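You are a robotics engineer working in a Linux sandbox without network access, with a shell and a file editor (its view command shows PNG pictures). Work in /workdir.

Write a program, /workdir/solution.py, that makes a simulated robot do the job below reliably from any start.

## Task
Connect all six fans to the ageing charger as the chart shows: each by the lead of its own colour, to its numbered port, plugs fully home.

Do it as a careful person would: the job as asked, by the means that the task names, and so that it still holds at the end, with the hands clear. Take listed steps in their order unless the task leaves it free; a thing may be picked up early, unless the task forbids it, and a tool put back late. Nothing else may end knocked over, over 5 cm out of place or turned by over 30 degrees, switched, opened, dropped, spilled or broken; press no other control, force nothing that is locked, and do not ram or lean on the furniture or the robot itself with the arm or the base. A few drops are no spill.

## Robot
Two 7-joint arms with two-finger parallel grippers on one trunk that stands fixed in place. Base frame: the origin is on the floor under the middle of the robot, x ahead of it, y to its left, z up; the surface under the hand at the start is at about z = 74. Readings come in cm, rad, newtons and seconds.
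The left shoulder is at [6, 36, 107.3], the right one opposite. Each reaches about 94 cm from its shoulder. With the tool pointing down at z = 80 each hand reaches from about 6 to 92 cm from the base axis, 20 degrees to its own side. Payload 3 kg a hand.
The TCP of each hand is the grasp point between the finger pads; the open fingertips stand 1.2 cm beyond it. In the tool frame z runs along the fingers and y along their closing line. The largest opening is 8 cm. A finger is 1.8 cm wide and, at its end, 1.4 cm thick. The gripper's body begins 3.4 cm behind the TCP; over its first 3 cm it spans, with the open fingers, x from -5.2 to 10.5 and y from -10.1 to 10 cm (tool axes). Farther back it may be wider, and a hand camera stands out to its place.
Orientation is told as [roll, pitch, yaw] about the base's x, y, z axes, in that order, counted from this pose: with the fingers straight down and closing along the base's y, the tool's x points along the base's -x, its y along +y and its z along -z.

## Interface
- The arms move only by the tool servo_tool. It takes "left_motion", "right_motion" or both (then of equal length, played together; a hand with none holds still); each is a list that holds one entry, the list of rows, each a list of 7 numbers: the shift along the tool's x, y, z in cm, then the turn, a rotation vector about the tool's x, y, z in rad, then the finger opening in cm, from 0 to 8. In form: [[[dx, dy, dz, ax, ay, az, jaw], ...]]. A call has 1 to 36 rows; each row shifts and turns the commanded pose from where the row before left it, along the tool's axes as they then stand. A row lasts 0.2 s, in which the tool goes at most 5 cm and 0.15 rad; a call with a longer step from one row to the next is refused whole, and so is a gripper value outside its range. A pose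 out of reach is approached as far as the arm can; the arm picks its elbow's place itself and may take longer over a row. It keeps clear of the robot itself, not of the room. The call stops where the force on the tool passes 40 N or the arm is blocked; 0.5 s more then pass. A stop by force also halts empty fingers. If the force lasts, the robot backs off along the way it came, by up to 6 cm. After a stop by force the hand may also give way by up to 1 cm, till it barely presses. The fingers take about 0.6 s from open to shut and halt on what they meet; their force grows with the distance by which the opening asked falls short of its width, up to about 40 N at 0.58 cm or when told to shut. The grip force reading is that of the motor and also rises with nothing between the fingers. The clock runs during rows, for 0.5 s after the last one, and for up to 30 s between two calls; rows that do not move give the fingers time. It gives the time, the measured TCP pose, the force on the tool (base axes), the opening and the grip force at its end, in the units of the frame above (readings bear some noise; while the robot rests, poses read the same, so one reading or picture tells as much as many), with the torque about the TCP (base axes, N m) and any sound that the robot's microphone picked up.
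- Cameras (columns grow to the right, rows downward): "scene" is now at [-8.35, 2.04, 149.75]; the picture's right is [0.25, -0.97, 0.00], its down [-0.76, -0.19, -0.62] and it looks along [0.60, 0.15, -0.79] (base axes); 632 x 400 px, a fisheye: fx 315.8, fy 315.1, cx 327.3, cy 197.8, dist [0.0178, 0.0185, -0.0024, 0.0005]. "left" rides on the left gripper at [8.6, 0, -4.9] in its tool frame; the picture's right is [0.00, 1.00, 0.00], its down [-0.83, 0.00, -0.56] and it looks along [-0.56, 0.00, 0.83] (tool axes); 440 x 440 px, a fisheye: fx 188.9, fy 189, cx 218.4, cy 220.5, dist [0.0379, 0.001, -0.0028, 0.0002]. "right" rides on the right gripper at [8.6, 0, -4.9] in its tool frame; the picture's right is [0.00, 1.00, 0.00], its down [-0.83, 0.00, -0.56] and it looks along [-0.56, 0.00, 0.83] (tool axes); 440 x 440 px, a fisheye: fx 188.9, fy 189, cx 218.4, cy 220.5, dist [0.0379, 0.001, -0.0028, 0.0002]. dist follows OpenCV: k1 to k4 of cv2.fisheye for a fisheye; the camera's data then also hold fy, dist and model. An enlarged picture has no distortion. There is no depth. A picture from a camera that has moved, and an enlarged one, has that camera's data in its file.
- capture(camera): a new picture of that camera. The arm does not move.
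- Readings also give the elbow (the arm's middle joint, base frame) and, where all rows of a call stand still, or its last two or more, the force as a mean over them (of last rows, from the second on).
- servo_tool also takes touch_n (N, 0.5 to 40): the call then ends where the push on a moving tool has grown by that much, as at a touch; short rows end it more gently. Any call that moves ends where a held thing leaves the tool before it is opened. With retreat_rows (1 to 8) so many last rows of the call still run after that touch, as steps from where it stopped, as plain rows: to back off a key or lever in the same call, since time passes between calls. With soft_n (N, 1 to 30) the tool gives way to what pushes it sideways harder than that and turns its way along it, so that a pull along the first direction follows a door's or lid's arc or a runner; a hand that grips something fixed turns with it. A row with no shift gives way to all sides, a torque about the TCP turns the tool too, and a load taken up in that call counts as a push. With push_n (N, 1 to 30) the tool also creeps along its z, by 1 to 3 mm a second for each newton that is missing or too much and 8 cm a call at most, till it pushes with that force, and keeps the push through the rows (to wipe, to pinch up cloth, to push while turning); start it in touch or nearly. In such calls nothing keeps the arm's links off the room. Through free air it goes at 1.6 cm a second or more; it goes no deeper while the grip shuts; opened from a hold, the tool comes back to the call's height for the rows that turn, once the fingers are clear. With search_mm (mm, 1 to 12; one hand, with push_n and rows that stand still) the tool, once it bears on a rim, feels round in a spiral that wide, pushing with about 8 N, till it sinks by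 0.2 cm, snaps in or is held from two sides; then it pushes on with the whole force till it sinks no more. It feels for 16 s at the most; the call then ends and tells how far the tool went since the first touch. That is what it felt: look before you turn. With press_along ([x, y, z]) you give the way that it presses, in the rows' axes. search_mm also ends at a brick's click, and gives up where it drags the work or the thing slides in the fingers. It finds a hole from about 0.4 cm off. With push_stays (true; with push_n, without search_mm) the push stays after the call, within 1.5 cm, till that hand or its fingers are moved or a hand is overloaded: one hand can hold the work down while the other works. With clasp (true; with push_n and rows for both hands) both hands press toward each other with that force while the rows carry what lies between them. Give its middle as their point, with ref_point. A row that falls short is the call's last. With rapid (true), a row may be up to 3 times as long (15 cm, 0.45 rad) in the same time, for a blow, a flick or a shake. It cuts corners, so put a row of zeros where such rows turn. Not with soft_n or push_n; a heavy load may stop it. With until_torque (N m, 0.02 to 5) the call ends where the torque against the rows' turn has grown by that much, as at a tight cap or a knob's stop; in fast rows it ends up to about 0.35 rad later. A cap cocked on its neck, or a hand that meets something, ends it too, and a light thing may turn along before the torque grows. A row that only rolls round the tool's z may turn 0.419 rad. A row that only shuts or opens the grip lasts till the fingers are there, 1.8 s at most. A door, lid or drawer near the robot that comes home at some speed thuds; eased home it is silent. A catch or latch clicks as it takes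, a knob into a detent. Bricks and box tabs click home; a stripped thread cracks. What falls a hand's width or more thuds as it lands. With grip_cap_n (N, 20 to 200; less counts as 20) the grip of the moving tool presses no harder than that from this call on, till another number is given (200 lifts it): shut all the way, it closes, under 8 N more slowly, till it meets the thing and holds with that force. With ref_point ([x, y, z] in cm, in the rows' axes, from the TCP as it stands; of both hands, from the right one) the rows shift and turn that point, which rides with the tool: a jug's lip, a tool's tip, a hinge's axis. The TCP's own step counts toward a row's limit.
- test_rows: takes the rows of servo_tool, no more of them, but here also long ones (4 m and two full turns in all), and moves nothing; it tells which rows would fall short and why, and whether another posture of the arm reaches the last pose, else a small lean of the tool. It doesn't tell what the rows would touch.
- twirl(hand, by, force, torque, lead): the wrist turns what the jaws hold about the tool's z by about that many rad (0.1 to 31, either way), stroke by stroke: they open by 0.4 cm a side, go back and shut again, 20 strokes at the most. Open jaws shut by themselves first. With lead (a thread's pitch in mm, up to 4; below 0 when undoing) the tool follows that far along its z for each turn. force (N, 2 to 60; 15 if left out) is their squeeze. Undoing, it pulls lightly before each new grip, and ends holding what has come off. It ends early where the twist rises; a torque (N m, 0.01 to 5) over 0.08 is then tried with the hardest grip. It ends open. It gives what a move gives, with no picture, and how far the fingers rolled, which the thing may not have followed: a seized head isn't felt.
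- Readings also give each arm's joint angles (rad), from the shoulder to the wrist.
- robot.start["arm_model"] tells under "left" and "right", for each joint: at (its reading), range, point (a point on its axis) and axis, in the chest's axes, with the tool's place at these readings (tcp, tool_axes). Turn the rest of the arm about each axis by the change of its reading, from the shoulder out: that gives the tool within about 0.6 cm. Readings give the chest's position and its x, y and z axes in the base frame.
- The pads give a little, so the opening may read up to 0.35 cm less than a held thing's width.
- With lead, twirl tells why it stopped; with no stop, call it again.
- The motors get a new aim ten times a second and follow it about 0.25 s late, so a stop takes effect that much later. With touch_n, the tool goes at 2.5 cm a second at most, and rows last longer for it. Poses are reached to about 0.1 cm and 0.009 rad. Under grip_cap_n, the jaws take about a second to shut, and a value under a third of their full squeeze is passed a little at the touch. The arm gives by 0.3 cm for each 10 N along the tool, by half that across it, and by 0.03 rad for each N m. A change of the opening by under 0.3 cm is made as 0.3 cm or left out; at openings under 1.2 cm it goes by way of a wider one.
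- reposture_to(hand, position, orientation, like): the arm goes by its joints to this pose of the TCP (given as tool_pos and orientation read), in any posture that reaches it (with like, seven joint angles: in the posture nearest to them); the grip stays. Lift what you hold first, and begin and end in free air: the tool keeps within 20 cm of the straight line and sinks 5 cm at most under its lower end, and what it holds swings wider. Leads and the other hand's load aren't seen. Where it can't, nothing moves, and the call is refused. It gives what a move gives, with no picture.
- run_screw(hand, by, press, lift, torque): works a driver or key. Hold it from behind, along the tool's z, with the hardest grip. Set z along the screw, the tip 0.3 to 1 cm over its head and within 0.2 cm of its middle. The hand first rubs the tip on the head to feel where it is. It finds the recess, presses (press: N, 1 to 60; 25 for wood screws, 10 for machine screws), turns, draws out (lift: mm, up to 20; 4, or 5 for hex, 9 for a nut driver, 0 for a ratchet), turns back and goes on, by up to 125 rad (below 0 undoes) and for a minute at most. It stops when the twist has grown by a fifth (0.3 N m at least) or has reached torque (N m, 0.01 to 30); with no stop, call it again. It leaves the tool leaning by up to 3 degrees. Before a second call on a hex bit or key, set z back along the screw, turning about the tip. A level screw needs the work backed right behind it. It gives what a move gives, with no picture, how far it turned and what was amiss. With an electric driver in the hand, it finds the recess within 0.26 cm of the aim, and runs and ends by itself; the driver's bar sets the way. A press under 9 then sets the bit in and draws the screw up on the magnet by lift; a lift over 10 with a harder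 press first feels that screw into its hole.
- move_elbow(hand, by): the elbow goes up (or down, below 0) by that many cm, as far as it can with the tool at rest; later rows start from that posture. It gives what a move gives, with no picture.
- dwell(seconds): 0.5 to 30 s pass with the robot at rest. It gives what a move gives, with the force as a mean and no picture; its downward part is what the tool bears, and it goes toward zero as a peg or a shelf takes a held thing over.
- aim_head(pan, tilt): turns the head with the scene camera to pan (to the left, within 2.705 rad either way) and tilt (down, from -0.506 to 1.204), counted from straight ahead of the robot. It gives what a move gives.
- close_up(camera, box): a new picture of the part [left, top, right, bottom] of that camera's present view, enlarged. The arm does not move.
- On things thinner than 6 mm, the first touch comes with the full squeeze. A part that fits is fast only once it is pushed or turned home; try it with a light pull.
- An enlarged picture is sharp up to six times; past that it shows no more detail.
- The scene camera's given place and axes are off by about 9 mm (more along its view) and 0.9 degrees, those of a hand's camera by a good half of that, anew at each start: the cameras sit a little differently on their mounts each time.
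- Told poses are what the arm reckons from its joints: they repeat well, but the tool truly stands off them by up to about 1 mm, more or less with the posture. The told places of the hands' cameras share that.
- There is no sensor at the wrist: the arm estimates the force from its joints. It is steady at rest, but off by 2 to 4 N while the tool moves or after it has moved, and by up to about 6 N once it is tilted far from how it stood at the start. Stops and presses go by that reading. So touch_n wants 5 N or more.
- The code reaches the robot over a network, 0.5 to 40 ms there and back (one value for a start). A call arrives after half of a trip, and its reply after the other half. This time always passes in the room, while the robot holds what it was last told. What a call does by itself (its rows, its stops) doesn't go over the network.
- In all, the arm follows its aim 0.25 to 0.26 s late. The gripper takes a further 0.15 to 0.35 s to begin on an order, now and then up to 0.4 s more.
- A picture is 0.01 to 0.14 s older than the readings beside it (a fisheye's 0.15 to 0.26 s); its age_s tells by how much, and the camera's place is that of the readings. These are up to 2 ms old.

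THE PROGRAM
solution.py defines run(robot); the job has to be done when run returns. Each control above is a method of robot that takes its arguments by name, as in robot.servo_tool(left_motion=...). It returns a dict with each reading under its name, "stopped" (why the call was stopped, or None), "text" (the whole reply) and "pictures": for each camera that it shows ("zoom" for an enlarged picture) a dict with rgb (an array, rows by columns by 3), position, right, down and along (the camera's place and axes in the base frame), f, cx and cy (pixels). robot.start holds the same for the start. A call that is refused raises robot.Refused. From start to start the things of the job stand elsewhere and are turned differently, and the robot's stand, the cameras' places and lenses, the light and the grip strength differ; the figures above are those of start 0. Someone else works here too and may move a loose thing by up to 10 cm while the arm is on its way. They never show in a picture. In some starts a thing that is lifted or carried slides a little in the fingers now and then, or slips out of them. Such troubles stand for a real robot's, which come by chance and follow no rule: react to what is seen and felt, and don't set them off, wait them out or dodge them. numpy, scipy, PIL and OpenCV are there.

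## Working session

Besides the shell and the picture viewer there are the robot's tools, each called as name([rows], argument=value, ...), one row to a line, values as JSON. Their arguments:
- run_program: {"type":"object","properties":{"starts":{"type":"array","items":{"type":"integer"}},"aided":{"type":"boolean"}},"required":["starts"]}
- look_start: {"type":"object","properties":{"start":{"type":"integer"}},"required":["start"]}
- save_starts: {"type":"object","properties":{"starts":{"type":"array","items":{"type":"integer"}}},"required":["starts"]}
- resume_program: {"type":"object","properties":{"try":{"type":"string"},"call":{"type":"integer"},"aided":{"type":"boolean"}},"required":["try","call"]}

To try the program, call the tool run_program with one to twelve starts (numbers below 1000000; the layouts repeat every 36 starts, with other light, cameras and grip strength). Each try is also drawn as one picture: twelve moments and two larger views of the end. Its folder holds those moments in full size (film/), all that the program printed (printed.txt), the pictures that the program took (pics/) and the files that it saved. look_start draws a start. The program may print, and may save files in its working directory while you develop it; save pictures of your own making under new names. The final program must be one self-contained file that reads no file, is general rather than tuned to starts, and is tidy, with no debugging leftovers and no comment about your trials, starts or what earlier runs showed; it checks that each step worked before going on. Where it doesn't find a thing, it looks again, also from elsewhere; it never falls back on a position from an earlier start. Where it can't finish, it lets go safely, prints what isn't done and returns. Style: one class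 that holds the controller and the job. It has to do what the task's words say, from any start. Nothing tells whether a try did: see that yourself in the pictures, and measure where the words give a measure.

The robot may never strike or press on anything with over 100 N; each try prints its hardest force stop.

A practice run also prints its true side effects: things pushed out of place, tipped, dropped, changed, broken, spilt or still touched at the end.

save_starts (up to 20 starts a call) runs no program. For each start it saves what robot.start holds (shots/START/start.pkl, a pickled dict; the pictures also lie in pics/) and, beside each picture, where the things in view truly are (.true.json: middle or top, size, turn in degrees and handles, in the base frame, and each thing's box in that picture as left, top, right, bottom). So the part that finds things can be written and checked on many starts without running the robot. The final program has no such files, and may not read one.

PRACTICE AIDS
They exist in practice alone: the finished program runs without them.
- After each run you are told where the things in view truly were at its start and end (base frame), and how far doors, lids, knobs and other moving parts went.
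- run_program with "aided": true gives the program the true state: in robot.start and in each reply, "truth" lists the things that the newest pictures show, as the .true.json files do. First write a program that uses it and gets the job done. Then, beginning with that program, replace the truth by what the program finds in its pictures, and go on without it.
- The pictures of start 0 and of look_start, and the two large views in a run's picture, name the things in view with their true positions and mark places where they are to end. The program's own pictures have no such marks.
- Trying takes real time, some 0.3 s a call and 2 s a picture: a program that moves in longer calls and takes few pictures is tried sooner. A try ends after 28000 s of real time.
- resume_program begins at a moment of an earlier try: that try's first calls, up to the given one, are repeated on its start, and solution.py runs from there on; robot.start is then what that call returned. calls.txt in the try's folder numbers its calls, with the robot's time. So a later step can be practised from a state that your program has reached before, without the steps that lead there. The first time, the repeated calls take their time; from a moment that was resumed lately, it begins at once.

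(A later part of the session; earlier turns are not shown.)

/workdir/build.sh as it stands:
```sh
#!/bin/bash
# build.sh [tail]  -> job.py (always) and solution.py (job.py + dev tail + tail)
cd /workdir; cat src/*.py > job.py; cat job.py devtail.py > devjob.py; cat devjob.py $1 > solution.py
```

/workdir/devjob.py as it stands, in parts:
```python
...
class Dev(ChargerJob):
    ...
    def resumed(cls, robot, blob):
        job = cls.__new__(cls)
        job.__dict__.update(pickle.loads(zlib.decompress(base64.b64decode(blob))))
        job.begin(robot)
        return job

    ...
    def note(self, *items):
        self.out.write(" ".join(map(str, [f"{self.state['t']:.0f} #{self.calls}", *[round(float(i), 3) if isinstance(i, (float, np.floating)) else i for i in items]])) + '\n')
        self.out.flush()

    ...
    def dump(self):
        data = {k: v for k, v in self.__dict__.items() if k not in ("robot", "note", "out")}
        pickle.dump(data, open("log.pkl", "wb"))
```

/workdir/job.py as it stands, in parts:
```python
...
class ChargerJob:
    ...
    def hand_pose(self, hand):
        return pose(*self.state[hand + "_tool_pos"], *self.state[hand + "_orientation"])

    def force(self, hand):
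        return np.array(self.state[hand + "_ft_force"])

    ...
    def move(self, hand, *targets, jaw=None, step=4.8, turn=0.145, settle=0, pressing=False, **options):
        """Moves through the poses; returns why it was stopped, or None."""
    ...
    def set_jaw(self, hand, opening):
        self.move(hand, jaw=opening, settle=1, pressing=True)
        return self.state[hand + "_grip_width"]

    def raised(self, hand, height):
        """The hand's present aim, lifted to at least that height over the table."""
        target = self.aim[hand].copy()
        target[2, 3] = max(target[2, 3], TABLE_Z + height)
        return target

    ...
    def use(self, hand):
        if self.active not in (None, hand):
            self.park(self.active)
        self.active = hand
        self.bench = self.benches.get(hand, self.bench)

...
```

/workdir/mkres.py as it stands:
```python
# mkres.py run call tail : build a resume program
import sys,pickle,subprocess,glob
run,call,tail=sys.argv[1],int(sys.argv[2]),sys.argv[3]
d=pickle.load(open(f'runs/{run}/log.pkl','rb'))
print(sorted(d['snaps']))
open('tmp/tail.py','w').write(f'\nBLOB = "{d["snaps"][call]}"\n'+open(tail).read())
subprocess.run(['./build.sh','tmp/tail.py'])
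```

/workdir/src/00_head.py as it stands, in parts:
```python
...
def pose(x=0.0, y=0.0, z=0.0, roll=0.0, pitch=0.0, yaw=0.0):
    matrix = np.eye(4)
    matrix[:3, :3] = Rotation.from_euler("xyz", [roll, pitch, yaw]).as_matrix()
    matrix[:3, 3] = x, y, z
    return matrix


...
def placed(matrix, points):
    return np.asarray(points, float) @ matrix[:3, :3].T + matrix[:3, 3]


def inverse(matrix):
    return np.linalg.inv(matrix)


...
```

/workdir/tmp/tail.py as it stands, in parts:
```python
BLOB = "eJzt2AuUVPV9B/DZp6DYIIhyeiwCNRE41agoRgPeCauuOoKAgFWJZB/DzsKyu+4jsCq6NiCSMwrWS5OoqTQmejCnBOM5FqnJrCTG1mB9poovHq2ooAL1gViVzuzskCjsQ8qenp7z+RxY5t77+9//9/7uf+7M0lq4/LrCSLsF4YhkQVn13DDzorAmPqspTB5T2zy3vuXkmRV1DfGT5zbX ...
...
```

View /workdir/tmp/m.png

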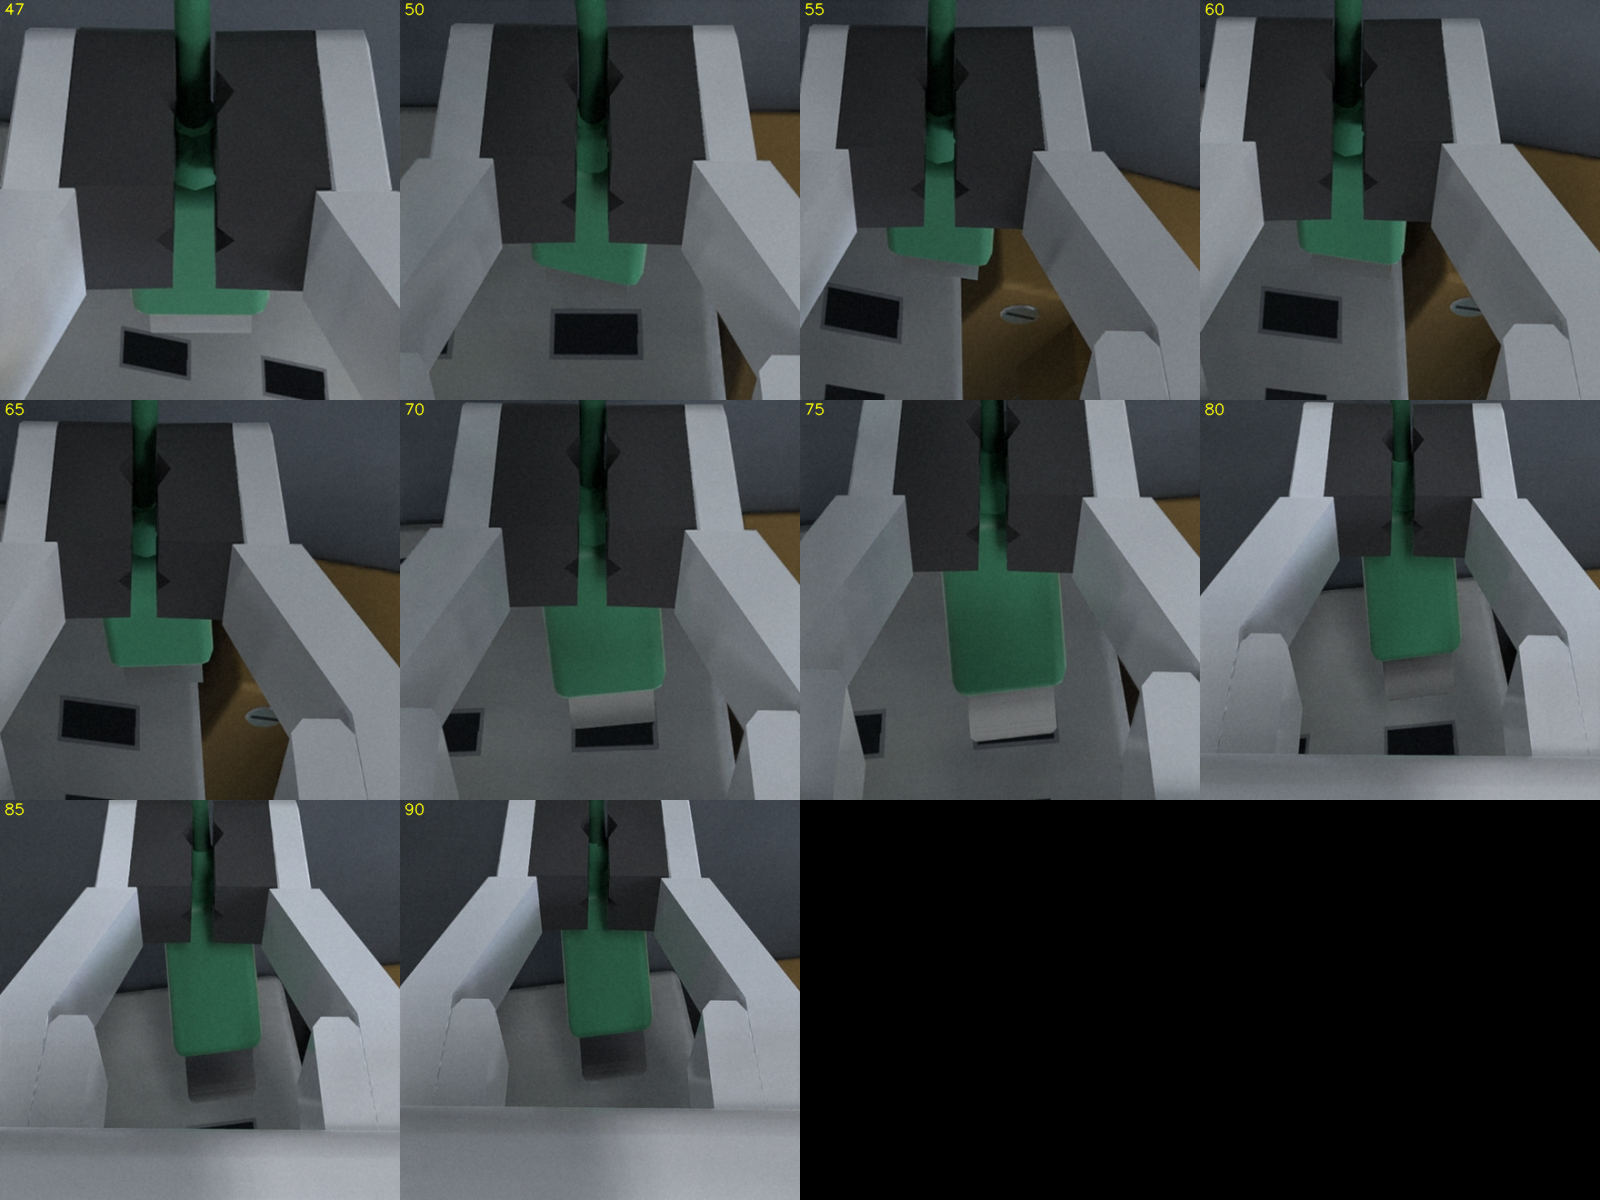

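```bash
cd /workdir && cat > t5.py <<'EOF'


def run(robot):
    job = Dev.resumed(robot, BLOB)
    try:
        hand = "left"
        job.use(hand)
        job.set_jaw(hand, 2.5)
        for yaw, xs in ((0, (2.2, 2.8, 3.4, 4.0, 4.6, 5.2)), (0.3, (3.0, 3.8, 4.6, 5.4)), (0.6, (4, 5, 6, 7))):
            for x in xs:
                job.move(hand, job.bench @ pose(-x, 0, 5.5 + 2 * (yaw == 0 and x == 2.2), yaw=yaw), step=3, settle=1)
                stopped = job.move(hand, job.bench @ pose(-x, 0, 1.5, yaw=yaw), step=0.4, touch_n=6, settle=1)
                job.note("yaw", yaw, "x", x, placed(inverse(job.bench), job.hand_pose(hand)[:3, 3]), job.force(hand), bool(stopped))
                job.move(hand, job.raised(hand, 5.5), step=3)
    finally:
        job.dump()
EOF
python3 mkres.py 019_start0 33 t5.py
```

```text
[33, 39, 43, 47]
```

resume_program(try="runs/019_start0", call=33)

```text
start 0: the program ran to its end; ended at 108 s after 43 calls; force stops 3, the hardest at 40 N; side effects: none; picture: runs/021_start0/film.png
truly, at the start (base frame, cm): blue charge lead middle [46.4, 25.7, 74.2]; blue wide plug middle [60.2, 24.0, 74.4], turned -89.0 degrees; blue narrow plug middle [60.1, 28.0, 74.4], turned -89.0 degrees; yellow charge lead middle [46.9, 14.4, 74.2]; yellow wide plug middle [60.6, 11.9, 74.4], turned -92.0 degrees; yellow narrow plug middle [60.7, 15.9, 74.4], turned -92.0 degrees; green charge lead middle [44.9, -6.9, 74.3]; green wide plug middle [58.5, -1.9, 74.4], turned -66.0 degrees; green narrow plug middle [54.9, 1.6, 74.4], turned -70.0 degrees; purple charge lead middle [45.9, -8.0, 74.3]; purple wide plug middle [59.6, -7.9, 74.4], turned -85.0 degrees; purple narrow plug middle [59.4, -11.3, 74.4], turned -97.0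 degrees; white charge lead middle [49.9, -28.9, 74.2]; white wide plug middle [60.7, -20.1, 74.4], turned -57.0 degrees; white narrow plug middle [62.8, -23.5, 74.4], turned -57.0 degrees; pink charge lead middle [42.7, -33.2, 74.4]
truly, at the end (base frame, cm): blue charge lead middle [46.4, 25.7, 74.2]; blue wide plug middle [60.2, 24.0, 74.4], turned -89.0 degrees; blue narrow plug middle [60.1, 28.0, 74.4], turned -89.0 degrees; yellow charge lead middle [46.9, 14.4, 74.2]; yellow wide plug middle [60.6, 11.9, 74.4], turned -92.0 degrees; yellow narrow plug middle [60.7, 15.9, 74.4], turned -92.0 degrees; green charge lead middle [44.9, -6.9, 74.3]; green wide plug middle [58.5, -1.9, 74.4], turned -66.0 degrees; green narrow plug middle [54.9, 1.6, 74.4], turned -70.0 degrees; purple charge lead middle [45.9, -8.0, 74.3]; purple wide plug middle [59.6, -7.9, 74.4], turned -85.0 degrees; purple narrow plug middle [59.4, -11.3, 74.4], turned -97.0 degrees; white charge lead middle [49.9, -28.9, 74.2]; white wide plug middle [60.7, -20.1, 74.4], turned -57.0 degrees; white narrow plug middle [62.8, -23.5, 74.4], turned -57.0 degrees; pink charge lead middle [42.7, -33.2, 74.4]
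```

```bash
cd /workdir && cut -c1-170 runs/021_start0/notes.txt; cat body.py | head -40
```

```text
55 #36 stopped stopped in row 14  touch 6
55 #36 yaw 0 x 2.2 [-2.169 -0.1    2.521] [0.4 0.  1.2] True
59 #39 stopped stopped in row 9 ( touch 6
59 #39 yaw 0 x 2.8 [-2.779  0.02   2.521] [-1.5  0.   0.1] True
63 #42 stopped stopped in row 9 ( touch 6
63 #42 yaw 0 x 3.4 [-3.399 -0.02   2.511] [0.  1.  1.7] True
67 #45 stopped stopped in row 10  touch 6
67 #45 yaw 0 x 4.0 [-3.949 -0.009  2.531] [-1.8  0.   1.7] True
71 #48 stopped stopped in row 9 ( touch 6
71 #48 yaw 0 x 4.6 [-4.679  0.021  2.551] [-1.2 -0.7  0.8] True
76 #51 yaw 0 x 5.2 [-5.179  0.001  1.451] [-1.7 -0.7  1.8] False
80 #54 stopped stopped in row 6 ( LIMIT 6
80 #54 yaw 0.3 x 3.0 [-3.019  0.03   3.611] [-1.5  0.   1.3] True
83 #57 stopped stopped in row 7 ( LIMIT 6
83 #57 yaw 0.3 x 3.8 [-3.779  0.     3.611] [ 0.2 -0.5  0.3] True
87 #60 stopped stopped in row 9 ( touch 6
87 #60 yaw 0.3 x 4.6 [-4.599  0.021  2.541] [-0.5  0.3  1.3] True
91 #63 yaw 0.3 x 5.4 [-5.419  0.021  1.471] [-0.4 -0.3  0.7] False
95 #66 stopped stopped in row 7 ( touch 6
95 #66 yaw 0.6 x 4 [-3.939 -0.099  3.611] [ 0.1 -0.5  0.9] True
99 #69 stopped stopped in row 6 ( LIMIT 6
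99 #69 yaw 0.6 x 5 [-5.129  0.061  3.601] [-0.3  0.3  2.2] True
102 #72 stopped stopped in row 7 ( touch 6
102 #72 yaw 0.6 x 6 [-5.999  0.001  3.581] [-2.  -0.3  0.6] True
107 #75 stopped stopped in row 10  touch 6
107 #75 yaw 0.6 x 7 [-6.969 -0.028  2.061] [-1.1 -0.2  2.6] True
def run(robot):
    b=B(robot); h='left'; b.jaw[h]=0
    p=b.pose(h)[0]
    def T():
        t=robot.capture(camera='scene')['truth']; t=t['things'] if isinstance(t,dict) else t
        print('   ',[(o['centre'],o['yaw'],o['tilt']) for o in t if o['name'] in('blue wide plug','green wide plug','white wide plug')])
    b.grip(h,1.82); T()
    for d in (.9,):
        b.go(h,p-[d,0,0],None,step=.15,still=1)
    T()
    b.go(h,p-[1.2,0,0],None,step=.3,still=1)
    for y in (1.5,4.5,-1.5):
        b.go(h,[63.8,y,80.5],ori(),jaw=1.3)
        b.go(h,[63.8,y,78.75],ori())
        b.grip(h,.8)
        b.go(h,[65.1,y,78.75],ori(),step=.3,still=1); T()
        b.held(h)
        b.go(h,[63.8,y,78.75],ori())
        b.go(h,[63.8,y,80.5],ori())
    T()
```

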